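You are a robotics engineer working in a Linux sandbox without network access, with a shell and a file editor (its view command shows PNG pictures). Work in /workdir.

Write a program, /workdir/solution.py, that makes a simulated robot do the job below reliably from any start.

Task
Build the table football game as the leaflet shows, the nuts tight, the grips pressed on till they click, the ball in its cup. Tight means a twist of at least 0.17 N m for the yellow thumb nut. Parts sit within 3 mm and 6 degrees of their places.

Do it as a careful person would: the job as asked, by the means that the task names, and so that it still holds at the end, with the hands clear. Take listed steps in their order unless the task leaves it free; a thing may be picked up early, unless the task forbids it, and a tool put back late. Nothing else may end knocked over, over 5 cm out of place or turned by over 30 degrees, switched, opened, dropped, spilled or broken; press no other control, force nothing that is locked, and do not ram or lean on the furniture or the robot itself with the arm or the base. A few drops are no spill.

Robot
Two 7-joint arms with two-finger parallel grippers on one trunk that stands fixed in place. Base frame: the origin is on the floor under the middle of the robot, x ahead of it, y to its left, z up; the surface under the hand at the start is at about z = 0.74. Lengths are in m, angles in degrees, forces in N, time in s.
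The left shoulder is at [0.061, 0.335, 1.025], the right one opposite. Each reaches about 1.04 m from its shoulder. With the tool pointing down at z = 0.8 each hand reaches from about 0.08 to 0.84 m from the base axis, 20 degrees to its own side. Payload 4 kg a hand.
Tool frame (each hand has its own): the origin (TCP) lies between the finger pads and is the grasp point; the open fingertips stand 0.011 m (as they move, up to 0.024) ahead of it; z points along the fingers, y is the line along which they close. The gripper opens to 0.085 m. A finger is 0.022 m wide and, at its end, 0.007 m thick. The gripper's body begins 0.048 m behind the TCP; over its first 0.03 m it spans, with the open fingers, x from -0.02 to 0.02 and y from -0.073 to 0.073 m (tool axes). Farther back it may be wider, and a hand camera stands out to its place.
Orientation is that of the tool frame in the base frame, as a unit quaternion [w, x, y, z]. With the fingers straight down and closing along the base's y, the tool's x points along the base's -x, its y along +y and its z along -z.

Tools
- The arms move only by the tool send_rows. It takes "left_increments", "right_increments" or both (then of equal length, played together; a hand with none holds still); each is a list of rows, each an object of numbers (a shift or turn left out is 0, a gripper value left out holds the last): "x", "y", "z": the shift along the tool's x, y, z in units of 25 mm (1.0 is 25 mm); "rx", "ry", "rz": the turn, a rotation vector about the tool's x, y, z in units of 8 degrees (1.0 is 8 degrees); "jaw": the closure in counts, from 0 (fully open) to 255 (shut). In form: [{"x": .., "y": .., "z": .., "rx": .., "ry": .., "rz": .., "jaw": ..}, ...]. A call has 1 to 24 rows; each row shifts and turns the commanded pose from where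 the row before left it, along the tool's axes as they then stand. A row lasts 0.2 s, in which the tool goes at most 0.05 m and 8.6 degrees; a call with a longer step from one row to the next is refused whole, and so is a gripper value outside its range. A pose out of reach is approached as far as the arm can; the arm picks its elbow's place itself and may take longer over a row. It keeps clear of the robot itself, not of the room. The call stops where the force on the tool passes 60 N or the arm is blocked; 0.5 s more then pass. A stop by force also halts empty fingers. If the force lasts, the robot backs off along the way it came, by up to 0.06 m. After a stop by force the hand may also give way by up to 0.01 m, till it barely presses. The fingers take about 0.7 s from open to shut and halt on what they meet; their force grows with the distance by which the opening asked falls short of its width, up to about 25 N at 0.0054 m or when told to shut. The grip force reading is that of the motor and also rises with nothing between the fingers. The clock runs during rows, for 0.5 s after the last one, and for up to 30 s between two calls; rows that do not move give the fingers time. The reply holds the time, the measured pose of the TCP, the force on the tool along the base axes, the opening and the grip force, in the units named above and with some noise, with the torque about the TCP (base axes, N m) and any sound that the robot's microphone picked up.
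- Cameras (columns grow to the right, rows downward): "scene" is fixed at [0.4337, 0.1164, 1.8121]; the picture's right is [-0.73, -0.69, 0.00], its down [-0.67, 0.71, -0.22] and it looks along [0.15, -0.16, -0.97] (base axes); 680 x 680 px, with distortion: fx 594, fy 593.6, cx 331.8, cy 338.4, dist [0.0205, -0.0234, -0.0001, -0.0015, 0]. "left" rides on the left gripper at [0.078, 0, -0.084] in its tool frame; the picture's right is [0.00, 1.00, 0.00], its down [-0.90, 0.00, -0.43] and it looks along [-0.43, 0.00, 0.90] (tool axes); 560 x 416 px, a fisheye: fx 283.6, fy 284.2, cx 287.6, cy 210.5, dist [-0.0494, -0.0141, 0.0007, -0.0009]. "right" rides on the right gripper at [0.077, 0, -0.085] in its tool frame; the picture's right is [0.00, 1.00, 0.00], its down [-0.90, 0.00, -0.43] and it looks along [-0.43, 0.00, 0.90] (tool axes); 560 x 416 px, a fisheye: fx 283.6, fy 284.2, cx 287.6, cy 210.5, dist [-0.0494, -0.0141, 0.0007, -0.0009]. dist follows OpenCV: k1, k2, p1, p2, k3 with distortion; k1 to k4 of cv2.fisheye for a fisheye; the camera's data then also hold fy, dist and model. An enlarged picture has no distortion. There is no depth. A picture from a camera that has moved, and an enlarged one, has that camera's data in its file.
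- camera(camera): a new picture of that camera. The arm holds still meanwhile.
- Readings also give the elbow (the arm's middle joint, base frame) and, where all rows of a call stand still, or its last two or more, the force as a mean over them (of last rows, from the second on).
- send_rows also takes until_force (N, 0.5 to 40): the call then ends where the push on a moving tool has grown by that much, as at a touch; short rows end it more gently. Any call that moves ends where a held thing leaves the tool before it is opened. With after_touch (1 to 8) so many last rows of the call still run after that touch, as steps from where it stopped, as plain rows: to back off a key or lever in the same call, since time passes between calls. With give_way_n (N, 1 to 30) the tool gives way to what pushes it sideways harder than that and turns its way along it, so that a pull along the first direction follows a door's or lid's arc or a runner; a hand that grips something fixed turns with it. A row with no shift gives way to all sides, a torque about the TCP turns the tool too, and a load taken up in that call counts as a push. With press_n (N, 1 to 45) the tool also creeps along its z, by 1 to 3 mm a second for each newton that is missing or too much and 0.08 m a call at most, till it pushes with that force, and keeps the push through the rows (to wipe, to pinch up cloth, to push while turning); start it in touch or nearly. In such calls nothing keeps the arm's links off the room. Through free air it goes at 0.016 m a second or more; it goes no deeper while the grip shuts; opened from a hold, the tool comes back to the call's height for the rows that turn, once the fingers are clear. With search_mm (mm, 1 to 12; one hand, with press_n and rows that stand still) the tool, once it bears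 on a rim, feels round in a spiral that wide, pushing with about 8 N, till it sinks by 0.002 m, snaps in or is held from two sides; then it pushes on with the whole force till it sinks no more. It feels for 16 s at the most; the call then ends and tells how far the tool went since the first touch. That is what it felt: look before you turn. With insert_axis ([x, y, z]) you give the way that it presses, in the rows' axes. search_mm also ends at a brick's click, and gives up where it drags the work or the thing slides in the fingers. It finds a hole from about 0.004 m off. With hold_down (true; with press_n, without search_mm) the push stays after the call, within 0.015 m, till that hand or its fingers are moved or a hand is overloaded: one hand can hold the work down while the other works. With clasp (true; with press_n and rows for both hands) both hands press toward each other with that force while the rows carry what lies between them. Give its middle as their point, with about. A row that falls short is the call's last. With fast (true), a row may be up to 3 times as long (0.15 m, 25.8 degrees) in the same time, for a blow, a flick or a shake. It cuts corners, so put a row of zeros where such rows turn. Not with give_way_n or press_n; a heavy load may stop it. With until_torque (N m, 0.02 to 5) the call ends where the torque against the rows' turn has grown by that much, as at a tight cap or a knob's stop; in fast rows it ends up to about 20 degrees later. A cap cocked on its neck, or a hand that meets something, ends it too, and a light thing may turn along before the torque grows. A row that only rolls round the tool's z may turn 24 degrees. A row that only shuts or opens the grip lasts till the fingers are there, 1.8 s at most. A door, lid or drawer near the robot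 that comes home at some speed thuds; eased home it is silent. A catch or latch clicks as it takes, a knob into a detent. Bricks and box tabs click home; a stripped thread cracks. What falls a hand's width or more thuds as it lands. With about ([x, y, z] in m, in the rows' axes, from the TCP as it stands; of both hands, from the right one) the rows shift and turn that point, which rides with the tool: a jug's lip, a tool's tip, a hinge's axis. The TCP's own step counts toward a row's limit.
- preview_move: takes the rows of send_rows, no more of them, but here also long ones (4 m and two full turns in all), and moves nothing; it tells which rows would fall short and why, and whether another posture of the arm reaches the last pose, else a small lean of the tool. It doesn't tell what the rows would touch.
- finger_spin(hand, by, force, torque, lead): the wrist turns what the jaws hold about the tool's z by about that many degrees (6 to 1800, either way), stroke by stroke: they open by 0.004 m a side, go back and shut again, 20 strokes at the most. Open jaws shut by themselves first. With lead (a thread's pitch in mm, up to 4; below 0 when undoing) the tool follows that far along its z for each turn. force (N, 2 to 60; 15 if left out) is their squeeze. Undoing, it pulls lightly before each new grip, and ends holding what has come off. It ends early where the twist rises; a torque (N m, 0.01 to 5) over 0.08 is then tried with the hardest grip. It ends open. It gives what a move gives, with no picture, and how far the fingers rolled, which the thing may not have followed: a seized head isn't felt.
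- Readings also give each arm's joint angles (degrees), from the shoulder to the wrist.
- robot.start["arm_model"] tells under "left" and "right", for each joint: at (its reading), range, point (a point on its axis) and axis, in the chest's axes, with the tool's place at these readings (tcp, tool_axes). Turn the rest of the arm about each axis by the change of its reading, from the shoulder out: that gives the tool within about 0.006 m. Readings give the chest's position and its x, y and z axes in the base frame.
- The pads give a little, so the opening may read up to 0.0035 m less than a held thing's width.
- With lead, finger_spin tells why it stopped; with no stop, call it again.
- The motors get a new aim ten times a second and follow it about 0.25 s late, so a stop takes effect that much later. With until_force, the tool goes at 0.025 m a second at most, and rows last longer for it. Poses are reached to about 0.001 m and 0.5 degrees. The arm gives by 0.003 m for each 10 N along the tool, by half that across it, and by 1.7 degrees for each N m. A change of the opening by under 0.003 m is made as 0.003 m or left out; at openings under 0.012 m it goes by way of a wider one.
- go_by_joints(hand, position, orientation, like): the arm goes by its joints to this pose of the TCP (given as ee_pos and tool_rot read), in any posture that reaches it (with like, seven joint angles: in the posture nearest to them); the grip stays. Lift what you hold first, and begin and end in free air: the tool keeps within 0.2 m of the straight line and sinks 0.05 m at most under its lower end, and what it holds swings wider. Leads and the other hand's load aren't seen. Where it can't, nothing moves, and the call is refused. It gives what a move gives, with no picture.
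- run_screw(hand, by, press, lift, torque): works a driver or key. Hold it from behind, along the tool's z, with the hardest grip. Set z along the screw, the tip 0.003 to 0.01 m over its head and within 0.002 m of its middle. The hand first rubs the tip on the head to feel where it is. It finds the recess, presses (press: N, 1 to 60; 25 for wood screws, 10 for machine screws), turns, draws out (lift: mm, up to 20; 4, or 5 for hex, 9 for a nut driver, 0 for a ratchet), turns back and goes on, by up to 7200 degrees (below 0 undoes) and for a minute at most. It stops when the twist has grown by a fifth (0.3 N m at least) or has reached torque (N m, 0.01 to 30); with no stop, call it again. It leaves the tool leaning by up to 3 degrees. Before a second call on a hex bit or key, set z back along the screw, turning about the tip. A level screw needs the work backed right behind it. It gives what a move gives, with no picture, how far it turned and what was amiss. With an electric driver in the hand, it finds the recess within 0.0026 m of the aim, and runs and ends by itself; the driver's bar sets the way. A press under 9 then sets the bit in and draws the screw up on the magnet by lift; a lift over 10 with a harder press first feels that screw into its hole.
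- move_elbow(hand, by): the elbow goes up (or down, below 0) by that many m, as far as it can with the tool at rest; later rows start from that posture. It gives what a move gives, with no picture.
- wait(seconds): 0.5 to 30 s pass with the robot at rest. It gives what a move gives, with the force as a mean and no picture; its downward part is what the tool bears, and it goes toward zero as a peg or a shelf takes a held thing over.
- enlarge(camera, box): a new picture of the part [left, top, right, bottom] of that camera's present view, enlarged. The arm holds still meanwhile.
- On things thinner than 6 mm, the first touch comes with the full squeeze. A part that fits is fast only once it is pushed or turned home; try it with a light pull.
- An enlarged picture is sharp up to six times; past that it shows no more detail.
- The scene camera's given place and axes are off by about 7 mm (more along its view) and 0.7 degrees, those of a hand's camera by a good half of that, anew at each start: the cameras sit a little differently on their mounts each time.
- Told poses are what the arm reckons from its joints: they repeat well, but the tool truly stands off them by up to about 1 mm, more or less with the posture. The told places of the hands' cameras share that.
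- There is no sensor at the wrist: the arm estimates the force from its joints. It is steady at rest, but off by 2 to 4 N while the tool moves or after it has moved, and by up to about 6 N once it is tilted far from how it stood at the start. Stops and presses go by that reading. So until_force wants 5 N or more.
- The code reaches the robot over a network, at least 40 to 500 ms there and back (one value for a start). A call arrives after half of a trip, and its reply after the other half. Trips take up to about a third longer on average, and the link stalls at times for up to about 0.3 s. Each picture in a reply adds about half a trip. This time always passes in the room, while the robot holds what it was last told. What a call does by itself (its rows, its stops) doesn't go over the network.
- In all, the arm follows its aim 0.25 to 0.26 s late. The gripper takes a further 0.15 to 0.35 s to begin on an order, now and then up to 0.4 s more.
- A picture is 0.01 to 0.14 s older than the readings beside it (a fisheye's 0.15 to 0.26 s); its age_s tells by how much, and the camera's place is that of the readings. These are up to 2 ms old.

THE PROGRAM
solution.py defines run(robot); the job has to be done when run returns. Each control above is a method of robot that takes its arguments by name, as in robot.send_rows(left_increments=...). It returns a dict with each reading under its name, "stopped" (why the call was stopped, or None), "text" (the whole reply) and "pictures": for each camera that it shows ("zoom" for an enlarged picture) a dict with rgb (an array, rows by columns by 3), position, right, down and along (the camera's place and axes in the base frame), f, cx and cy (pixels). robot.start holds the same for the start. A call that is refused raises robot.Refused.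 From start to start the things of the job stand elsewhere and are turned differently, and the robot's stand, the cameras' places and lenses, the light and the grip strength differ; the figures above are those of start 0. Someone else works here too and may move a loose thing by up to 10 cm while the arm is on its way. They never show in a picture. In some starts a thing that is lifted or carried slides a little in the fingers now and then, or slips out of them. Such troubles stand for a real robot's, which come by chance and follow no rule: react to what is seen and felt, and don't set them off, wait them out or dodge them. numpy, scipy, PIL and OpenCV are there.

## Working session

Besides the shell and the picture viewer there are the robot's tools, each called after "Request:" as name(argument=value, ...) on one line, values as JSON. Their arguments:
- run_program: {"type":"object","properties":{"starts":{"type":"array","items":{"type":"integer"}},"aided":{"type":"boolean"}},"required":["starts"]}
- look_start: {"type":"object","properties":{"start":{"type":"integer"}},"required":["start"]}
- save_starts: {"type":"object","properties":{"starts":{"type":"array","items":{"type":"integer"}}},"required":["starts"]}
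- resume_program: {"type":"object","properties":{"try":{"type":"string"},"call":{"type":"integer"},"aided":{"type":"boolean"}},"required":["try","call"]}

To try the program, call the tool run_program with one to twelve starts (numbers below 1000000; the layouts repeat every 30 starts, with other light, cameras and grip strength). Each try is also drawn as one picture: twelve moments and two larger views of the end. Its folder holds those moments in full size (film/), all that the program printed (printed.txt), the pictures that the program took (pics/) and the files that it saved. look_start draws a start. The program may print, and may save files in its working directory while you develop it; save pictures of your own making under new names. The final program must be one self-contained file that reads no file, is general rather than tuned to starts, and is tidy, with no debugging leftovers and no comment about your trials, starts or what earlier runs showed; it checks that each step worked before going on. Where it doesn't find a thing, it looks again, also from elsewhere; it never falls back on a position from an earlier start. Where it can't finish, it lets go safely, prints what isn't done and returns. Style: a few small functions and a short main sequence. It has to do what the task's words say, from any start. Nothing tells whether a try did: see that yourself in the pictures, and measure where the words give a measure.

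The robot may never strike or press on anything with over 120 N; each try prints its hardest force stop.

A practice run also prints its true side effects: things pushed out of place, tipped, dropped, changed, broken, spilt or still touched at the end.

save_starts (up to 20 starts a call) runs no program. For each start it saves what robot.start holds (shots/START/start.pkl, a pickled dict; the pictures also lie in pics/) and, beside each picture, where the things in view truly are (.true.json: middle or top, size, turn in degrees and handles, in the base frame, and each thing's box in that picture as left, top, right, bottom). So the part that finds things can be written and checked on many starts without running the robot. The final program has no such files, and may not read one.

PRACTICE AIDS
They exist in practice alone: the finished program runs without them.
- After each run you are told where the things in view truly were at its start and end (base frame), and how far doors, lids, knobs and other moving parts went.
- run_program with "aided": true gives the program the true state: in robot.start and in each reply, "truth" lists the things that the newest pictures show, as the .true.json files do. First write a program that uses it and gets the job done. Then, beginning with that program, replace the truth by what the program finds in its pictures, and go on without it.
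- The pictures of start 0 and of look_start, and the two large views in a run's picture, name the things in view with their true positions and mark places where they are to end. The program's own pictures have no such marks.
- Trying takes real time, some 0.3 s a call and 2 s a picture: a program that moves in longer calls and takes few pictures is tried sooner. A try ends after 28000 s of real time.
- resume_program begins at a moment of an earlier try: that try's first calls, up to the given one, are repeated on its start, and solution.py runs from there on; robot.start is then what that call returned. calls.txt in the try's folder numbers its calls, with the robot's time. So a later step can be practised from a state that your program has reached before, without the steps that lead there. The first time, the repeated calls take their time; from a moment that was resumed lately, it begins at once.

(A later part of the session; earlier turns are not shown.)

```bash
cd /workdir/dev; cat a_base.py b_vision.py
```

```text
import numpy as np
import cv2
from scipy.spatial.transform import Rotation

TABLE = 0.74
UP = np.array([0.0, 0.0, 1.0])


# ---------------------------------------------------------------- poses (4 x 4 matrices)

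def shift(x=0.0, y=0.0, z=0.0):
    pose = np.eye(4)
    pose[:3, 3] = x, y, z
    return pose


def turn(x=0.0, y=0.0, z=0.0):
    """The pose of a rotation vector given in degrees."""
    pose = np.eye(4)
    pose[:3, :3] = cv2.Rodrigues(np.radians(np.array([x, y, z], float)))[0]
    return pose


def inv(pose):
    return np.linalg.inv(pose)


def apply(pose, points):
    return np.asarray(points, float) @ pose[:3, :3].T + pose[:3, 3]


def rotvec(pose):
    return Rotation.from_matrix(pose[:3, :3]).as_rotvec(degrees=True)


def wrap(angle, period=360.0):
    return (angle + period / 2) % period - period / 2


def slant(pose):
    """The rotation vector that takes the pose's z axis off the vertical."""
    axis = pose[:3, 2] * np.sign(pose[2, 2])
    across = np.cross(UP, axis)
    return across * np.degrees(np.arccos(min(1.0, axis[2]))) / max(np.linalg.norm(across), 1e-9)


def heading(pose):
    """Where the pose's x axis points once it is set upright."""
    upright = turn(*-slant(pose)) @ pose
    return np.degrees(np.arctan2(upright[1, 0], upright[0, 0]))


def downward(point, yaw=0.0, lean=0.0):
    """A tool pose with the fingers down, the camera toward yaw, the wrist leaning that way."""
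    return shift(*point) @ turn(z=yaw) @ turn(y=lean) @ turn(x=180)


def gap(a, b):
    return np.linalg.norm(a[:3, 3] - b[:3, 3]), np.linalg.norm(rotvec(inv(a) @ b))


# ---------------------------------------------------------------- arms

class Arm:
    def __init__(self, robot, side):
        self.robot, self.side = robot, side
        self.sign = 1 if side == "left" else -1
        model, start = robot.start["arm_model"][side], robot.start
        chest = shift(*start["chest position"])
        chest[:3, :3] = np.transpose(start["chest axes"])
        self.points = apply(chest, model["point"])
        self.axes = np.array(model["axis"]) @ chest[:3, :3].T
        self.zero, self.limits = np.array(model["at"]), np.array(model["range"])
        self.shoulder = self.points[1]
        self.take(start)
        self.home = self.aim = self.pose
        self.lens = start["pictures"][side]
        self.camera = inv(self.pose) @ camera_pose(self.lens)
        self.balance, self.mount = np.ones(3), np.eye(4)
        self.load, self.held = None, None

    def take(self, reply):
        self.reply = reply
        w, x, y, z = reply[self.side + "_tool_rot"]
        self.pose = shift(*reply[self.side + "_ee_pos"])
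        self.pose[:3, :3] = Rotation.from_quat([x, y, z, w]).as_matrix()
        self.joints = np.array(reply[self.side + "_joint angles"])
        self.force = np.array(reply[self.side + "_force"])
        self.opening = reply[self.side + "_opening"]
        return reply

    def forward(self, joints):
        """The tool's pose at these joint angles, and its Jacobian."""
        chain, points, axes = np.eye(4), [], []
        for point, axis, angle in zip(self.points, self.axes, joints - self.zero):
            points.append(apply(chain, point))
            axes.append(chain[:3, :3] @ axis)
            link = turn(*axis * angle)
            link[:3, 3] = point - link[:3, :3] @ point
            chain = chain @ link
        pose = chain @ self.home
        return pose, np.vstack([np.cross(axes, pose[:3, 3] - points).T, np.transpose(axes)])

    def posture(self, pose, bend=22.0, margin=8.0):
        """Joint angles with the elbow up and a little out that reach the pose, or None."""
        wrist = apply(pose, [0, 0, -0.31]) - self.shoulder
        if not 0.3 < np.linalg.norm(wrist) < 0.735:
            return None
        bearing = np.degrees(np.arctan2(wrist[1], wrist[0]))
        roll = self.sign * wrap(bearing - heading(pose))
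        joints = np.array([-self.sign * bearing - 10, 45, -20, 65, 15, 75, roll])
        free = [0, 1, 3, 4, 5, 6]
        for _ in range(30):
            now, jacobian = self.forward(joints)
            error = np.r_[pose[:3, 3] - now[:3, 3], np.radians(rotvec(pose @ inv(now)))]
            if np.abs(error).max() < 2e-4:
                joints = wrap(joints)
                inside = (joints > self.limits[:, 0] + margin) & (joints < self.limits[:, 1] - margin)
                return joints if inside.all() and joints[3] > bend else None
            step = np.degrees(np.linalg.lstsq(jacobian[:, free], error, rcond=1e-3)[0])
            joints[free] += step * min(1, 20 / np.abs(step).max())
        return None

    def rows(self, target, step, swing=8.0):
        """Rows along a straight line, turning the way round that the wrist allows."""
        start = self.aim
        spin = wrap(heading(target) - heading(start))
        if abs(spin) > 45 and (joints := self.posture(target, 0, 0)) is not None:
            wanted = -self.sign * (joints - self.joints)[[0, 6]].sum()
            spin = wanted + wrap(spin - wanted)
        way, lean = target[:3, 3] - start[:3, 3], slant(target) - slant(start)
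        count = int(max(1, np.ceil(np.linalg.norm(way) / step), np.ceil((abs(spin) + np.linalg.norm(lean)) / swing)))
        rows, last = [], start
        for part in np.arange(1, count + 1) / count:
            pose = turn(*slant(start) + lean * part) @ downward([0, 0, 0], heading(start) + spin * part)
            pose[:3, 3] = start[:3, 3] + way * part
            change, last = inv(last) @ pose, pose
            values = np.r_[change[:3, 3] / 0.025, rotvec(change) / 8]
            rows.append(dict(zip(("x", "y", "z", "rx", "ry", "rz"), values.tolist())))
        return rows

    def send(self, rows, **options):
        return self.take(self.robot.send_rows(**{self.side + "_increments": rows}, **options))

    def move(self, *targets, step=0.045, **options):
        """Go through the poses in straight lines; tells whether the last was reached."""
        rows = []
        for target in targets:
            rows += self.rows(target, step)
            self.aim = target
        rows += [] if options else [{}, {}]
        for first in range(0, len(rows), 24):
            if self.send(rows[first:first + 24], **options)["stopped"]:
                break
        if not self.reply["stopped"] and not self.arrived():
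            self.send([{}] * 8)
        if self.reply["stopped"] or not self.arrived():
            self.aim = self.pose
            return False
        return True

    def arrived(self):
        distance, angle = gap(self.pose, self.aim)
        return distance < 0.005 and angle < 2.5

    def swing(self, target):
        """Go by the joints, into the usual posture."""
        x, y, z, w = Rotation.from_matrix(target[:3, :3]).as_quat()
        self.take(self.robot.go_by_joints(hand=self.side, position=target[:3, 3].tolist(),
                                          orientation=[w, x, y, z], like=self.posture(target, 0, 0).tolist()))
        self.aim = target

    def trim(self, target):
        """Take out what is left between the tool and a pose that it has nearly reached."""
        for _ in range(2):
            distance, angle = gap(self.pose, target)
            if distance > 0.0003 or angle > 0.1:
                self.move(target @ inv(self.pose) @ self.aim)

    def jaws(self, opening):
        """Open or shut to so many mm."""
        self.send([{"jaw": int(np.clip(round((85.3 - opening) / 0.334), 0, 255))}])


# ---------------------------------------------------------------- pictures and model fitting

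COLOURS = ["table", "red", "blue", "green", "yellow", "dark", "white", "wood", "brown", "hidden"]


def tint(rgb, colour):
    """How much each pixel is of this colour: about 1 if it is, about 0 on the table."""
    r, g, b = np.moveaxis(rgb, -1, 0)
    total = r + g + b + 0.12
    if colour == "red":
        return np.clip(3.0 * (r - g - np.maximum(g - b, 0)) / total, 0, 1)
    if colour == "blue":
        return np.clip(4.5 * (b - np.maximum(r, g)) / total, 0, 1)
    if colour == "green":
        return np.clip(5.0 * (g - np.maximum(r, b)) / total, 0, 1)
    if colour == "yellow":
        return np.clip(4.0 * (np.minimum(r, g) - b) / total, 0, 1)
    if colour == "wood":
        return np.clip(7.0 * (np.minimum(r, 1.2 * g) - b) / total, 0, 1)
    if colour == "table":
        return np.clip(2.0 - 60.0 * (rgb.max(-1) - rgb.min(-1)) / total, 0, 1) * (total > 1.3)
    if colour == "white":
        return np.clip(1.5 - 4.0 * (rgb.max(-1) - rgb.min(-1)) / total, 0, 1) * np.clip(total - 0.5, 0, 1)
    return np.clip(0.9 - 1.1 * rgb.max(-1) + np.clip(5.0 * (b - r) / total, -0.3, 0.4), 0, 1)


class View:
    """An enlarged picture, in units of the table's colour, with its camera's pose."""

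    def __init__(self, picture, balance, mount, blind=()):
        self.rgb = (picture["rgb"] / balance).astype(np.float32)
        self.focal, self.centre = picture["f"], np.array([picture["cx"], picture["cy"]])
        self.pose = camera_pose(picture) @ mount
        self.blind = list(blind)
        self.rgb /= np.percentile(self.rgb.mean(2)[self.draw([]) == 0], 80)

    def project(self, points):
        local = apply(inv(self.pose), points)
        return local[..., :2] / np.maximum(local[..., 2:], 0.01) * self.focal + self.centre

    def ground(self, pixels, height):
        """Where these pixels' rays meet a level plane."""
        flat = (np.asarray(pixels, float) - self.centre) / self.focal
        rays = np.concatenate([flat, np.ones_like(flat[..., :1])], -1) @ self.pose[:3, :3].T
        return self.pose[:3, 3] + rays * (height - self.pose[2, 3]) / np.minimum(rays[..., 2:], -0.01)

    def draw(self, solids):
        """A picture of colour numbers, higher solids over lower ones."""
        labels = np.zeros(self.rgb.shape[:2], np.uint8)
        for colour, corners in sorted(list(solids) + self.blind, key=lambda solid: solid[1][:, 2].max()):
            hull = cv2.convexHull(np.clip(self.project(corners) * 8, -1e5, 1e5).astype(np.int32))
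            cv2.fillConvexPoly(labels, hull, COLOURS.index(colour), shift=3)
        return labels

    def outline(self, solids, around=()):
        """Points on the visible colour borders of the solids, their normals in the picture and colours."""
        labels = self.draw(list(solids) + list(around))
        points, normals, colours = [], [], []
        for colour, corners in solids:
            pixels = self.project(corners)
            ring = cv2.convexHull(pixels.astype(np.float32), returnPoints=False)[:, 0]
            sides = pixels[np.roll(ring, -1)] - pixels[ring]
            lengths = np.linalg.norm(sides, axis=1) + 1e-9
            ends = np.cumsum(lengths)
            along = np.arange(min(2, ends[-1] / 2), ends[-1], max(4, ends[-1] / 600))
            side = np.searchsorted(ends, along)
            part = (1 - (ends[side] - along) / lengths[side])[:, None]
            points.append(corners[ring[side]] * (1 - part) + corners[np.roll(ring, -1)[side]] * part)
            normals.append(sides[side, ::-1] * [1, -1] / lengths[side, None])
            colours.append(np.full(len(side), COLOURS.index(colour)))
        points, normals, colours = map(np.concatenate, (points, normals, colours))
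        pixels = self.project(points)
        inner, outer, further = (sample(labels, pixels + normals * reach, cv2.INTER_NEAREST)
                                 for reach in (-1.0, 2.0, 4.0))
        hidden = COLOURS.index("hidden")
        keep = (inner == colours) & (outer != colours) & (colours != hidden) & (further != hidden)
        keep &= ((pixels > 4) & (pixels < np.array(labels.shape[::-1]) - 5)).all(1)
        return points[keep], normals[keep], colours[keep]

    def edges(self, points, normals, colours, reach):
        """How far along its normal the picture has each border, and whether it has one."""
        steps = np.arange(-reach - 3, reach + 4)
        strips = sample(self.rgb, self.project(points)[:, None] + normals[:, None] * steps[:, None])
        match = np.zeros(strips.shape[:2])
        for number in np.unique(colours):
            match[colours == number] = tint(strips[colours == number], COLOURS[number])
        drop = np.maximum(match[:, :-4], match[:, 1:-3]) - np.minimum(match[:, 3:-1], match[:, 4:])
        places = steps[2:-2]
        best = np.argmax(drop * (1 - 0.3 * np.abs(places) / (reach + 1)), 1)
        slope = np.linalg.norm(strips[:, 3:-1] - strips[:, 1:-3], axis=2)
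        weight = slope ** 3 * (np.abs(places - places[best, None]) <= 2) * (drop > 0.5 * drop.max(1)[:, None]) + 1e-12
        return weight @ places / weight.sum(1), drop[np.arange(len(best)), best] > 0.25


def table_colour(view):
    """The commonest hue among the brighter pixels that look at the table."""
    places = np.mgrid[0.46:0.86:0.005, -0.6:0.75:0.005, TABLE:1:1].reshape(3, -1).T
    pixels = view.project(places)
    colours = sample(view.rgb, pixels[((pixels > 0) & (pixels < len(view.rgb) - 1)).all(1)]) + 1e-3
    colours = colours[(colours[:, 1] > np.percentile(colours[:, 1], 40)) & (colours.max(1) < 0.99 * view.rgb.max())]
    hues = colours / colours[:, 1:2]
    hue = np.median(hues, 0)
    for reach in (0.15, 0.08, 0.04):
        hue = hues[np.linalg.norm(hues - hue, axis=1) < reach].mean(0)
    return hue


def camera_pose(picture):
    pose = shift(*picture["position"])
    pose[:3, :3] = Rotation.from_matrix(np.c_[picture["right"], picture["down"], picture["along"]]).as_matrix()
    return pose


def sample(image, pixels, mode=cv2.INTER_LINEAR):
    grid = pixels.reshape(len(pixels), -1, 2).astype(np.float32)
    values = cv2.remap(image, grid, None, mode, borderMode=cv2.BORDER_REPLICATE)
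    return values.reshape(pixels.shape[:-1] + image.shape[2:])


def placed(solids, pose):
    return [(colour, apply(pose, corners)) for colour, corners in solids]


def nudge(change):
    return shift(*change[:3]) @ turn(*np.degrees(change[3:6]))


def fit(views, solids, guess, freedom, around=(), search=0.006, mount_freedom=None):
    """The pose near the guess at which the solids' outline lies on the pictures' edges.

    freedom says how far the pose may stray along and about its own axes (mm, degrees). Gives the
    pose, the share of the outline that was found, and the shift of the camera if that is let free.
    """
    units = np.repeat([1e-3, np.pi / 180], 3)
    stiffness = 1 / (np.r_[freedom, mount_freedom or [1e-6] * 6] * np.tile(units, 2)) ** 2
    change, told, share = np.zeros(12), [view.pose for view in views], 0.0
    for stage in (1, 0.7, 0.4, 0.2, 0.1, 0.1):
        pose = guess @ nudge(change)
        slopes, misses, reaches, total = [], [], [], 0
        for view, camera in zip(views, told):
            view.pose = camera @ nudge(change[6:])
            points, normals, colours = view.outline(placed(solids, pose), around)
            total += len(points)
            if len(points) == 0:
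                continue
            seen = apply(inv(view.pose), points)
            reach = int(np.clip(stage * search * view.focal / np.median(seen[:, 2]), 3, 60))
            miss, found = view.edges(points, normals, colours, reach)
            pull = np.c_[normals, -(normals * seen[:, :2]).sum(1) / seen[:, 2]] * view.focal / seen[:, 2:]
            own = pull @ (inv(pose) @ view.pose)[:3, :3].T
            slope = np.c_[own, np.cross(apply(inv(pose), points), own), -pull, -np.cross(seen, pull)]
            slopes.append(slope[found]), misses.append(miss[found]), reaches.append(np.full(found.sum(), reach))
        if sum(map(len, misses)) < 8:
            return guess, 0.0, np.eye(4)
        slope, miss, reach = map(np.concatenate, (slopes, misses, reaches))
        step = np.zeros(12)
        for softness in (1.0, 0.6, 0.4, 0.3, 0.3):
            weight = 0.4 / (1 + ((miss - slope @ step) / (softness * reach)) ** 2) ** 2
            step = np.linalg.solve(slope.T * weight @ slope + np.diag(stiffness),
                                   slope.T * weight @ miss - stiffness * change)
        change += step
        share = np.sum(np.abs(miss - slope @ step) < 0.6 * reach) / total
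    return guess @ nudge(change), share, nudge(change[6:])
```

```bash
cd /workdir/dev; cat c_models.py d_find.py
```

```text
# ---------------------------------------------------------------- the parts (convex solids, in mm)

def mm(x=0.0, y=0.0, z=0.0, yaw=0.0):
    return shift(x / 1000, y / 1000, z / 1000) @ turn(z=yaw)


def box(colour, x, y, z):
    return colour, np.array([[a, b, c] for a in x for b in y for c in z]) / 1000


def lathe(colour, profile, at=(0, 0, 0), axis=2, sides=20):
    """A round solid from pairs of (place along the axis, radius)."""
    angles = (np.arange(sides) + 0.5) * 2 * np.pi / sides
    rings = [np.c_[radius * np.cos(angles), radius * np.sin(angles), np.full(sides, place)]
             for place, radius in profile]
    return colour, (np.roll(np.vstack(rings), axis - 2, axis=1) + at) / 1000


def cabinet_shape():
    """x points to the blue goal, the cup hangs on the -y side."""
    solids = [box("wood", (-181, 181), (-92, 92), (0, 11.9)), box("green", (-140, 140), (-80, 80), (12,)),
              lathe("white", [(12.01, 25.9)], sides=32), lathe("green", [(12.02, 23.6)], sides=32),
              box("white", (-1.1, 1.1), (-80, 80), (12.03,)), lathe("dark", [(42, 13.5), (54, 13.5)], (0, -108, 0))]
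    for side, colour in ((-1, "red"), (1, "blue")):
        solids += [box("white", (side * 109, side * 140), (-37.3, 37.3), (12.01,)),
                   box(colour, (side * 111.4, side * 138.4), (-35, 35), (12.02,)),
                   box("wood", (-152, 152), (side * 80, side * 92), (12, 64))]
        for half in (-1, 1):
            solids += [box("wood", (side * 140, side * 152), (half * 31.5, half * 92), (12, 64)),
                       lathe("hidden", [(64, 3), (88, 3)], (side * 130, half * 86, 0), sides=8),
                       lathe("hidden", [(64, 3), (76, 3)], (side * 146, half * 52, 0), sides=8)]
    return solids


def goal_shape(colour):
    """The mouth is at -x."""
    solids = [box(colour, (-21, 21), (-30.5, 30.5), (40, 52)), box(colour, (18, 21), (-30.5, 30.5), (0, 52)),
              box("hidden", (-20, 18), (-27, 27), (2, 40))]
    for side in (-1, 1):
        solids += [box(colour, x, (side * 27.5, side * y), (0, 52))
                   for x, y in (((-21, 21), 30.5), ((-21, -18), 37), ((-5, -2), 37))]
    return solids


def rod_shape(colour, men):
    """The coloured tip is at +x."""
    solids = [lathe("dark", [(side * 58, 6), (side * 62, 6)], axis=0, sides=12) for side in (-1, 1)]
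    solids += [lathe("hidden", [(-112, 3), (117, 3)], axis=0, sides=12), lathe(colour, [(117, 3.1), (132.5, 3.1)], axis=0, sides=12)]
    for x in men:
        solids += [lathe(colour, [(5, 3.5), (9, 4.9), (13, 4.9), (16, 2.5)], (x, 0, 0), sides=10),
                   box(colour, (x - 7.25, x + 7.25), (-5, 5), (-12, 5)), box("white", (x - 6, x + 6), (-4, 4), (-23, -12)),
                   box(colour, (x - 4, x + 4), (-3.5, 3.5), (-35, -23)), box(colour, (x - 5.5, x + 5.5), (-4, 4), (-43, -35))]
    return solids


def rack_shape():
    return [box("brown", (-88, 88), (-87, 87), (0, 8)), box("brown", (-88, -78), (-87, 87), (8, 58)),
            box("brown", (78, 88), (-87, 87), (8, 58)), lathe("dark", [(42, 13.3), (54, 13.3)], (-102, 0, 0))]


def rail_shape():
    return [box("dark", (-152, 152), (-7, 7), (0, 12))]


def nut_shape():
    return [lathe("yellow", [(0, 7.5), (4, 7.5)]), lathe("yellow", [(4, 12), (14, 12)])]


def grip_shape(colour):
    """The bore is at -x, the closed and chamfered end at +x."""
    return [lathe(colour, [(-25, 10), (21, 10), (25, 8)], axis=0, sides=8)]


def bar_shape(colour):
    return [lathe("dark", [(0, 7), (35, 7)], (side * 52, 0, 0)) for side in (-1, 1)] + \
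        [lathe(colour, [(-6.3, 5), (-4.3, 7), (4.3, 7), (6.3, 5)], (13.5 * bead, 0, 27), 0, 12) for bead in range(-2, 3)]


def ball_shape():
    return [lathe("white", [(9.5 * np.sin(a), 9.5 * np.cos(a)) for a in np.radians(np.arange(-80, 81, 16))])]


def fingertip(opening):
    """How far the fingertips stand ahead of the TCP (mm)."""
    return 24.3 - 57.15 * (1 - np.sqrt(1 - (opening / 114.3 - 0.0976) ** 2))


def hand_shape(opening):
    """The gripper in the tool frame."""
    tip, face = fingertip(opening), opening / 2
    solids = [box("hidden", (-20, 20), (-45, 45), (-78, -48))]
    for side in (-1, 1):
        for width, corners in ((11, ((face, tip), (face + 7, tip), (face + 13, tip - 14), (face + 13, tip - 38), (face, tip - 38))),
                               (14, ((face + 13, tip - 28), (face + 32, tip - 46), (face + 2, tip - 46), (face + 2, tip - 36))),
                               (20, ((face + 32, tip - 46), (face + 2, tip - 42), (8, -55), (66 + face / 6, -55)))):
            solids.append(("hidden", np.array([[x, side * y, z] for x in (-width, width) for y, z in corners]) / 1000))
    return solids


def hand_points(opening):
    """Points spread over the gripper and its camera, for finding how near it comes to things."""
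    parts = np.linspace(0, 1, 7)[:, None, None, None]
    solids = hand_shape(opening) + [box("hidden", (40, 100), (-25, 25), (-110, -70)), box("hidden", (-45, 45), (-45, 45), (-78,))]
    return np.vstack([(parts * corners[:, None] + (1 - parts) * corners).reshape(-1, 3) for _, corners in solids])


class Part:
    """A thing on the table.

    rest: the height of its origin when it lies there; period: the turn after which it looks alike;
    pinches: (point, way of the pads, width, how far the fingertips reach past the point);
    seats: where it may end, in the cabinet's frame.
    """

    def __init__(self, name, shape, rest=0.0, period=360, pinches=(), seats=(), side="right"):
        self.name, self.kind, self.shape, self.side = name, name.split()[-1], shape, side
        self.rest, self.period, self.pinches, self.seats = rest / 1000, period, pinches, seats
        self.pose, self.seat = None, None

    def solids(self):
        return [] if self.pose is None else placed(self.shape, self.pose)


def kit():
    """The game's parts in the order in which the leaflet mounts them."""
    ends = {"red": (-1, 180), "blue": (1, 0)}
    rods = [("red", "defence", -97.5), ("blue", "attack", -32.5), ("red", "attack", 32.5), ("blue", "defence", 97.5)]
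    parts = [Part(f"{colour} goal", goal_shape(colour), seats=[mm(157.5 * end, 0, 12, yaw)],
                  pinches=[((12, 0, 42), 0, 61, 12), ((-11.5, 0, 42), 0, 74, 12),
                           ((0, 24, 42), 90, 42, 12), ((0, -24, 42), 90, 42, 12)]) for colour, (end, yaw) in ends.items()]
    for colour, role, x in rods:
        men, holds = ((-48, 0, 48), (24, -24)) if role == "attack" else ((-30, 30), (0,))
        parts.append(Part(f"{colour} {role} rod", rod_shape(colour, men), 55.5, side="left",
                          pinches=[((hold, 0, 0), 0, 6, 7) for hold in holds], seats=[mm(x, 0, ROD, 90 * ends[colour][0])]))
    parts += [Part("top rail", rail_shape(), period=180, side="left", seats=[mm(0, y, 64) for y in (-86, 86)],
                   pinches=[((x, 0, 6), 0, 14, 4) for x in (-60, 60)]) for _ in range(2)]
    parts += [Part("thumb nut", nut_shape(), period=30, pinches=[((0, 0, 9), 0, 24, 4.5)],
                   seats=[mm(x, y, 76) for x in (-130, 130) for y in (-86, 86)]) for _ in range(4)]
    parts += [Part(f"{colour} grip", grip_shape(colour), 9.25, pinches=[((4, 0, 0), 0, 18.5, 6)],
                   seats=[mm(x, 142 * end, ROD, 90 * end) for team, _, x in rods if team == colour])
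              for colour, (end, _) in ends.items() for _ in range(2)]
    parts += [Part(f"{colour} score bar", bar_shape(colour), period=180, pinches=[((0, 0, 27), 0, 14, 7)],
                   seats=[mm(146 * end, 0, 64, 90)]) for colour, (end, _) in ends.items()]
    return parts + [Part("small ball", ball_shape(), 55.5, 30, [((0, 0, 0), 0, 19, 0.5)], [mm(0, -108, 55.5)], "left")]


ROD = 58.5


# ---------------------------------------------------------------- finding things

CELL = 0.002


def footprint(solids, low, size):
    """The height of the solids over each cell of a grid."""
    heights = np.zeros(size, np.float32)
    for _, corners in sorted(solids, key=lambda solid: solid[1][:, 2].max()):
        cells = np.round((corners[:, :2] - low)[:, ::-1] / CELL * 8).astype(np.int32)
        cv2.fillConvexPoly(heights, cv2.convexHull(cells), corners[:, 2].max(), shift=3)
    return heights


def stamp(solids, yaw):
    """The cells that the solids cover when turned, round their origin."""
    half = int(max(np.linalg.norm(corners[:, :2], axis=1).max() for _, corners in solids) / CELL) + 5
    return (footprint(placed(solids, shift(z=1) @ turn(z=yaw)), -half * CELL, (2 * half + 1,) * 2) > 0).astype(np.uint8)


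def grown(grid, by):
    return cv2.dilate(grid, cv2.getStructuringElement(cv2.MORPH_ELLIPSE, (2 * round(by / CELL) + 1,) * 2))


class Plan:
    """What several views show of a rectangle of the table, as seen from straight above."""

    def __init__(self, views, low, high):
        self.views, self.low = views, np.array(low, float)
        self.grid = np.stack(np.meshgrid(*(np.arange(a, b, CELL) for a, b in zip(low, high)), indexing="ij"), -1)
        self.size = self.grid.shape[:2]
        self.masks = [cv2.erode((view.draw([]) == 0).astype(np.float32), None, iterations=3) for view in views]
        self.layers = {}

    def layer(self, colour, height):
        """How much each cell is of this colour at this height; steep views count most."""
        if (colour, height) not in self.layers:
            points = np.dstack([self.grid, np.full(self.size, height)])
            total, weights = 0.0, 1e-9
            for view, mask in zip(self.views, self.masks):
                pixels, rays = view.project(points), view.pose[:3, 3] - points
                seen = sample(mask, pixels) * ((pixels > 0) & (pixels < len(mask) - 1)).all(-1)
                weight = seen * (rays[..., 2] / np.linalg.norm(rays, axis=2)) ** 10
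                total, weights = total + weight * tint(sample(view.rgb, pixels), colour), weights + weight
            self.layers[colour, height] = (total / weights).astype(np.float32)
        return self.layers[colour, height]

    def matches(self, part, allowed, count):
        """The likeliest resting poses of a part, by how well its colours fit from above."""
        colours = {colour for colour, _ in part.shape} & {"red", "blue", "green", "yellow", "dark"} or {"white"}
        yaws = np.arange(0, part.period, np.clip(300 / len(stamp(part.shape, 0)), 2, 15))
        scores = np.zeros((len(yaws),) + self.size, np.float32)
        for colour in colours:
            solids = [solid for solid in part.shape if solid[0] == colour]
            level = np.median([0.8 * corners[:, 2].max() + 0.2 * corners[:, 2].min() for _, corners in solids])
            layer = self.layer(colour, round(TABLE + part.rest + level, 3))
            for score, yaw in zip(scores, yaws):
                inside = stamp(solids, yaw)
                ring = grown(inside, 0.006) - inside
                score += cv2.filter2D(layer, -1, inside / inside.sum() - ring / ring.sum()) / len(colours)
        best, poses = scores.max(0) * allowed, []
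        while len(poses) < count and best.max() > 0.15:
            cell = np.unravel_index(best.argmax(), self.size)
            poses.append(shift(*self.grid[cell], TABLE + part.rest) @ turn(z=yaws[scores[:, cell[0], cell[1]].argmax()]))
            hull = [("hidden", np.vstack([corners for _, corners in placed(part.shape, poses[-1])]))]
            best[grown(footprint(hull, self.low, self.size), 0.008) > 0] = 0
        return poses


def likeness(views, solids, around):
    """How well the views agree with the solids: their colour inside the outline, another just outside."""
    inside, outside = [[0.0]], [[0.0]]
    for view in views:
        labels = view.draw(list(solids) + list(around))
        own = np.where(view.draw(solids) == labels, labels, 0) * (view.draw(around) != labels)
        rim = cv2.dilate(own, None, iterations=4) * (labels == 0)
        for number in set(np.unique(own)) - {0, COLOURS.index("hidden"), COLOURS.index("brown")}:
            inside.append(tint(view.rgb[own == number], COLOURS[number]))
            outside.append(tint(view.rgb[rim == number], COLOURS[number]))
    return np.concatenate(inside).mean() - np.concatenate(outside).mean()
```

```bash
cd /workdir/dev; cat e_shop.py
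```

```text
# ---------------------------------------------------------------- the work table

WIDE = [90, 0, 470, 380]
LOW, HIGH = np.array([0.28, -0.76]), np.array([1.06, 0.88])
SIZE = tuple(np.ceil((HIGH - LOW) / CELL).astype(int))
TRAVEL = TABLE + 0.19
FLAT = [6, 6, 0.01, 0.01, 0.01, 8]


class Trouble(Exception):
    pass


class Shop:
    """The arms, the parts and what is known of where they are."""

    def __init__(self, robot):
        self.robot = robot
        self.arms = {side: Arm(robot, side) for side in ("left", "right")}
        self.parts = kit()
        self.cabinet = Part("cabinet", cabinet_shape())
        self.rack = Part("rack", rack_shape())
        self.top = np.ones(SIZE, np.uint8)
        self.backdrop = np.zeros(SIZE, np.float32)

    def solids(self, *but):
        return [solid for part in [self.cabinet, self.rack] + self.parts if part not in but for solid in part.solids()]

    def heights(self, *but):
        return np.maximum(footprint(self.solids(*but), LOW, SIZE), self.backdrop)

    def use(self, side):
        """The arm on that side, with the other one out of its way."""
        for arm in self.arms.values():
            if arm.side != side:
                park(arm)
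        return self.arms[side]


def park(arm):
    rest = downward([0.38, 0.55 * arm.sign, 1.02])
    if gap(arm.pose, rest)[0] > 0.02:
        travel(arm, rest)


def travel(arm, target, level=TRAVEL):
    """Go to a pose over the top of everything."""
    over = [shift(z=max(0, level - pose[2, 3])) @ pose for pose in (arm.aim, target)]
    if arm.load is None and abs(arm.joints[2] + 20) > 25 and arm.posture(over[1], 0, 0) is not None:
        arm.move(over[0])
        arm.swing(over[1])
        over = []
    if not arm.move(*over, target):
        show(arm, "SHORT"); log(*over, target, arm.reply["text"][-600:])
        raise Trouble(arm.reply["stopped"] or f"the {arm.side} hand fell short")


def look(arm, box=WIDE):
    picture = arm.robot.enlarge(camera=arm.side, box=box)["pictures"]["zoom"]
    return View(picture, arm.balance, arm.mount, placed(hand_shape(1000 * arm.opening), arm.pose))


def framing(arm, solids, margin=25):
    """The square of the hand camera's fisheye picture that holds these solids."""
    points = apply(inv(arm.pose @ arm.camera @ arm.mount), np.vstack([corners for _, corners in solids]))
    across = np.linalg.norm(points[:, :2], axis=1, keepdims=True) + 1e-9
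    angle = np.arctan2(across, points[:, 2:])
    pixels = points[:, :2] / across * angle * (1 + arm.lens["dist"][0] * angle ** 2) * arm.lens["f"]
    pixels = np.clip(pixels + [arm.lens["cx"], arm.lens["cy"]], [90, 0], [470, 380])
    size = int(np.clip(np.ptp(pixels, axis=0).max() + 2 * margin, 130, 380))
    left, top = np.clip((pixels.min(0) + pixels.max(0) - size) // 2, [90, 0], [470 - size, 380 - size]).astype(int).tolist()
    return [left, top, left + size, top + size]


def cells(points):
    return tuple(np.clip(np.round((np.asarray(points)[..., :2] - LOW) / CELL).astype(int), 0, np.array(SIZE) - 1).T)


def settle(shop, part, views, guesses, search=0.008):
    """Fit the part at each guess, either way round; gives the best one's likeness and pose."""
    around, results = shop.solids(part), [(0.0, None)]
    for guess in guesses:
        for yaw in (0, 180) if part.kind in ("goal", "grip") else (0,):
            pose, share, _ = fit(views, part.shape, guess @ turn(z=yaw), FLAT, around, search)
            results.append((share * likeness(views, placed(part.shape, pose), around), pose))
    if part.kind == "grip": log("ends", *[(q, heading(p)) for q, p in results[1:3]])
    return max(results, key=lambda result: result[0])


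def locate(shop, part, plan):
    """Find the part where the plan shows it and nothing else is known to be."""
    allowed = shop.top[cells(plan.grid)].T * (plan.grid[..., 0] < 0.96)
    if part.kind not in ("rod", "ball"):
        allowed = allowed * (grown(footprint(shop.solids(part), plan.low, plan.size), 0.004) == 0)
    quality, pose = settle(shop, part, plan.views, plan.matches(part, allowed, 3))
    log("locate", part.name, quality, pose)
    if quality > 0.15:
        part.pose = pose
    return quality > 0.15


def scan(arm):
    """Views of this arm's half of the table."""
    views, middle = [], 0.1 if arm.side == "left" else 0.0
    for x, y, lean in ((0.5, 0.42, 0), (0.7, 0.42, -20), (0.7, 0.15, -20), (0.5, 0.12, 0)):
        travel(arm, downward([x, y * arm.sign + middle * (y > 0.3) * (x < 0.6), 1.0], 0, lean))
        views.append(look(arm))
    return views


def calibrate(shop, arm, views, spot):
    """Find how the camera sits on its mount, from views of the cabinet with the hand turned."""
    views = list(views)
    for aside, yaw in ((0, 120), (0, 30), (0, -60), (0.12, -120)):
        travel(arm, downward(np.add(spot, [0, aside * arm.sign, 0]), yaw * arm.sign))
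        views.append(look(arm))
    for search in (0.012, 0.004):
        pose, share, change = fit(views, shop.cabinet.shape, shop.cabinet.pose, [10, 10, 0.1, 0.05, 0.05, 3],
                                  shop.solids(shop.cabinet), search, [5, 5, 5, 0.5, 0.5, 0.5])
        if share < 0.4:
            raise Trouble("the cabinet isn't clearly seen")
        shop.cabinet.pose, arm.mount = pose, arm.mount @ change
    log("calibrate", arm.side, share, pose, arm.mount)


def map_table(shop, plan):
    """The table top, and heights to keep over for what stands at its back."""
    bare = cv2.morphologyEx((plan.layer("table", TABLE) > 0.6).astype(np.uint8), cv2.MORPH_OPEN, np.ones((7, 7)))
    outline = max(cv2.findContours(bare, cv2.RETR_EXTERNAL, cv2.CHAIN_APPROX_SIMPLE)[0], key=cv2.contourArea)
    shop.top = cv2.fillConvexPoly(np.zeros_like(bare), np.round(cv2.boxPoints(cv2.minAreaRect(outline))).astype(np.int32), 1)
    return bare


def find_loose(shop, plan):
    loose = [part for part in shop.parts if part.seat is None and (part.pose is None or part.rest < 0.05)]
    for part in loose:
        part.pose = None
    for part in sorted(loose, key=lambda part: ["rod", "ball", "bar", "goal", "rail", "grip", "nut"].index(part.kind)):
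        locate(shop, part, plan)


def search(shop):
    find_loose(shop, Plan(scan(shop.use("left")) + scan(shop.use("right")), LOW, HIGH))


def survey(shop):
    views = []
    for side in ("right", "left"):
        arm = shop.use(side)
        own = scan(arm)
        arm.balance = table_colour(own[1])
        for view in own:
            view.rgb /= arm.balance / arm.balance.mean()
        if shop.cabinet.pose is None and not locate(shop, shop.cabinet, Plan(own, (0.4, -0.3), (0.96, 0.4))):
            raise Trouble("the cabinet isn't found")
        calibrate(shop, arm, own, [0.6, 0.03, 0.95])
        views += own
    plan = Plan(views, LOW, HIGH)
    bare = map_table(shop, plan)
    rods = [part for part in shop.parts if part.kind == "rod"]
    berths = [mm(0, y, 55.5, yaw) for y, yaw in ((-26, 180), (-66, 0), (66, 180), (26, 0))]
    men = [solid for rod, berth in zip(rods, berths) for solid in placed(rod.shape, berth) if solid[0] != "dark"]
    full = Part("rack", men)
    if not locate(shop, full, plan):
        raise Trouble("the rack isn't found")
    shop.rack.pose = full.pose
    for part, berth in zip(rods + shop.parts[-1:], berths + [mm(-102, 0, 55.5)]):
        part.pose = full.pose @ berth
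    find_loose(shop, plan)
    strange = (1 - bare) * shop.top * (plan.grid[..., 0] > 0.82) * (grown(shop.heights(), 0.02) == 0)
    strange = cv2.morphologyEx(strange, cv2.MORPH_OPEN, np.ones((15, 15)))
    shop.backdrop = strange * (TABLE + 0.02 + 1.5 * CELL * cv2.distanceTransform(strange, cv2.DIST_L2, 3))
    return plan


# ---------------------------------------------------------------- choosing grasps and places

class Grasp:
    """The tool's pose in a part's frame, and the part's width there (mm)."""

    def __init__(self, part, pinch, yaw, lean, roll=0):
        point, way, self.width, depth = pinch
        self.opening = min(85, self.width + 14)
        self.tool = mm(*point, way + yaw) @ turn(x=roll) @ turn(y=lean) @ turn(x=180) @ mm(z=depth - fingertip(self.width))
        corners = apply(self.tool, np.array([[x, 0, fingertip(self.width) - 4.5] for x in (-6.5, 6.5)]) / 1000)
        self.tool[2, 3] += max(0, 0.0062 - part.rest - corners[:, 2].min())
        self.effort = (abs(lean) + abs(roll)) / 30 + (way == 90 and part.kind == "goal")


def grasps(part, leans=(0,)):
    yaws = range(0, 360, 30 if part.period == 30 else 180)
    tilts = [(lean, 0) for lean in leans]
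    tilts += [(0, roll * side) for roll in leans if roll for side in (-1, 1)] if part.kind == "bar" else []
    return [Grasp(part, pinch, yaw, lean, roll) for pinch in part.pinches for yaw in yaws for lean, roll in tilts]


class Room:
    """Rates poses of an arm by reach and by the room left round the fingers."""

    def __init__(self, shop, arm, *but):
        heights = shop.heights(*but)
        self.arm, self.layers = arm, [(grown(heights, by), cost) for by, cost in ((0.002, np.inf), (0.006, 2), (0.012, 0.5))]

    def cost(self, pose, opening):
        joints = self.arm.posture(pose)
        if joints is None or self.arm.posture(pose @ shift(z=-0.1), 10, 4) is None:
            return np.inf
        points = apply(pose, hand_points(opening))
        tight = [cost for layer, cost in self.layers if (layer[cells(points)] > points[:, 2]).any()]
        return max(tight, default=0) + (joints[6] / 150) ** 4


def spots(shop, part, arm, keep_out):
    """Poses on the bare table within reach, the roomiest and nearest first."""
    free = shop.top * (shop.heights(part) == 0) * (1 - keep_out)
    room = np.minimum(cv2.distanceTransform(free.astype(np.uint8), cv2.DIST_L2, 3) * CELL, 0.04)
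    grid = np.moveaxis(np.indices(SIZE), 0, -1) * CELL + LOW
    near = (np.linalg.norm(grid - arm.shoulder[:2], axis=2) < 0.66) * (grid[..., 1] * arm.sign > -0.05)
    distance, found = np.linalg.norm(grid - part.pose[:2, 3], axis=2), []
    for turned in np.arange(-180, 180, 45) if part.period > 30 else [0]:
        yaw = heading(part.pose) + turned
        around = cv2.erode(room, stamp(part.shape, yaw))
        score = np.where(near & (around > 0.012), around - 0.04 * distance - 2e-5 * abs(turned), -np.inf)
        cell = np.unravel_index(score.argmax(), SIZE)
        if np.isfinite(score[cell]):
            found.append((score[cell], shift(*grid[cell], TABLE + part.rest) @ turn(z=yaw)))
    return [pose for _, pose in sorted(found, key=lambda spot: -spot[0])]


# ---------------------------------------------------------------- picking and putting

def check(arm, done, what):
    if not done:
        raise Trouble(f"{what} ({arm.reply['stopped'] or 'fell short'})")


def inspect(shop, arm, part):
    """Look at the part from where the hand is, and tell how far it is from where it was thought to be."""
    before, views = part.pose, [look(arm, framing(arm, part.solids()))]
    quality, pose = settle(shop, part, views, [part.pose], 0.005)
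    log("inspect", part.name, quality, pose, gap(before, pose) if pose is not None else None)
    if quality < 0.2:
        part.pose = None
        raise Trouble(f"the {part.name} isn't where it was")
    part.pose = pose


def pick(shop, arm, part, grasp):
    arm.jaws(grasp.opening)
    travel(arm, part.pose @ grasp.tool @ shift(z=-0.09))
    inspect(shop, arm, part)
    if gap(arm.pose, part.pose @ grasp.tool)[1] > 90:
        raise Trouble(f"the {part.name} lies the other way round")
    tool = part.pose @ grasp.tool
    check(arm, arm.move(tool @ shift(z=-0.05)) and arm.move(tool, until_force=8), f"no way down to the {part.name}")
    arm.trim(tool)
    arm.jaws(0)
    log("grasp", part.name, arm.opening, grasp.width)
    if not -4.5 < 1000 * arm.opening - grasp.width < 2:
        raise Trouble(f"the fingers missed the {part.name}")
    held = inv(arm.pose) @ part.pose
    centred = inv(grasp.tool)
    arm.load, arm.held, part.pose = part, shift(held[0, 3] - centred[0, 3], 0, held[2, 3] - centred[2, 3]) @ centred, None


def inspect_hold(arm):
    """See how the load sits between the fingers."""
    shape = placed(arm.load.shape, arm.held)
    view = look(arm, framing(arm, placed(shape, arm.pose)))
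    pose, share, _ = fit([view], shape, arm.pose, [4, 0.3, 0.5, 0.1, 2, 0.1], search=0.004)
    quality = share * likeness([view], placed(shape, pose), [])
    change = inv(arm.pose) @ pose
    log("hold", arm.load.name, quality, share, change[:3, 3] * 1000, rotvec(change))
    return change


def release(arm, opening):
    part, arm.load = arm.load, None
    part.pose = arm.pose @ arm.held
    arm.jaws(opening)
    arm.move(arm.aim @ shift(z=-0.06))


def set_down(shop, arm, pose, opening):
    part, tool = arm.load, pose @ inv(arm.held)
    travel(arm, shift(z=0.06) @ tool)
    inspect_hold(arm)
    arm.move(shift(z=-0.004) @ tool, until_force=6)
    release(arm, opening)
    part.pose = pose


def relocate(shop, part, keep_out, suits=lambda pose: True):
    """Move a part to a free spot where it is easy to take."""
    arm = shop.use(part.side)
    room = Room(shop, arm, part)
    options = [(room.cost(part.pose @ grasp.tool, grasp.opening) + grasp.effort, grasp) for grasp in grasps(part, (0, -15, -30, -45))]
    options = sorted((option for option in options if option[0] < np.inf), key=lambda option: option[0])
    for spot in filter(suits, spots(shop, part, arm, keep_out)):
        cost, grasp = min(((cost + room.cost(spot @ grasp.tool, grasp.opening), grasp) for cost, grasp in options[:12]),
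                          key=lambda option: option[0], default=(np.inf, None))
        if cost < np.inf:
            pick(shop, arm, part, grasp)
            return set_down(shop, arm, spot, grasp.opening)
    raise Trouble(f"the {part.name} can't be moved")


def let_go(shop):
    """Leave both hands empty and clear."""
    for arm in shop.arms.values():
        if arm.load is not None:
            arm.move(shift(z=TABLE - arm.aim[2, 3]) @ arm.aim, until_force=6)
        arm.load = None
        arm.jaws(1000 * arm.opening + 14)
        arm.move(shift(z=max(0, TRAVEL - arm.aim[2, 3])) @ arm.aim)
        arm.jaws(85)


def persist(shop, job, *arguments):
    """Do a job, looking anew for everything after each mishap."""
    for _ in range(4):
        try:
            return job(shop, *arguments)
        except Trouble as trouble:
            log("TROUBLE", trouble)
            if STRICT: raise
            let_go(shop)
            search(shop)
    raise Trouble("it went wrong again and again")
```

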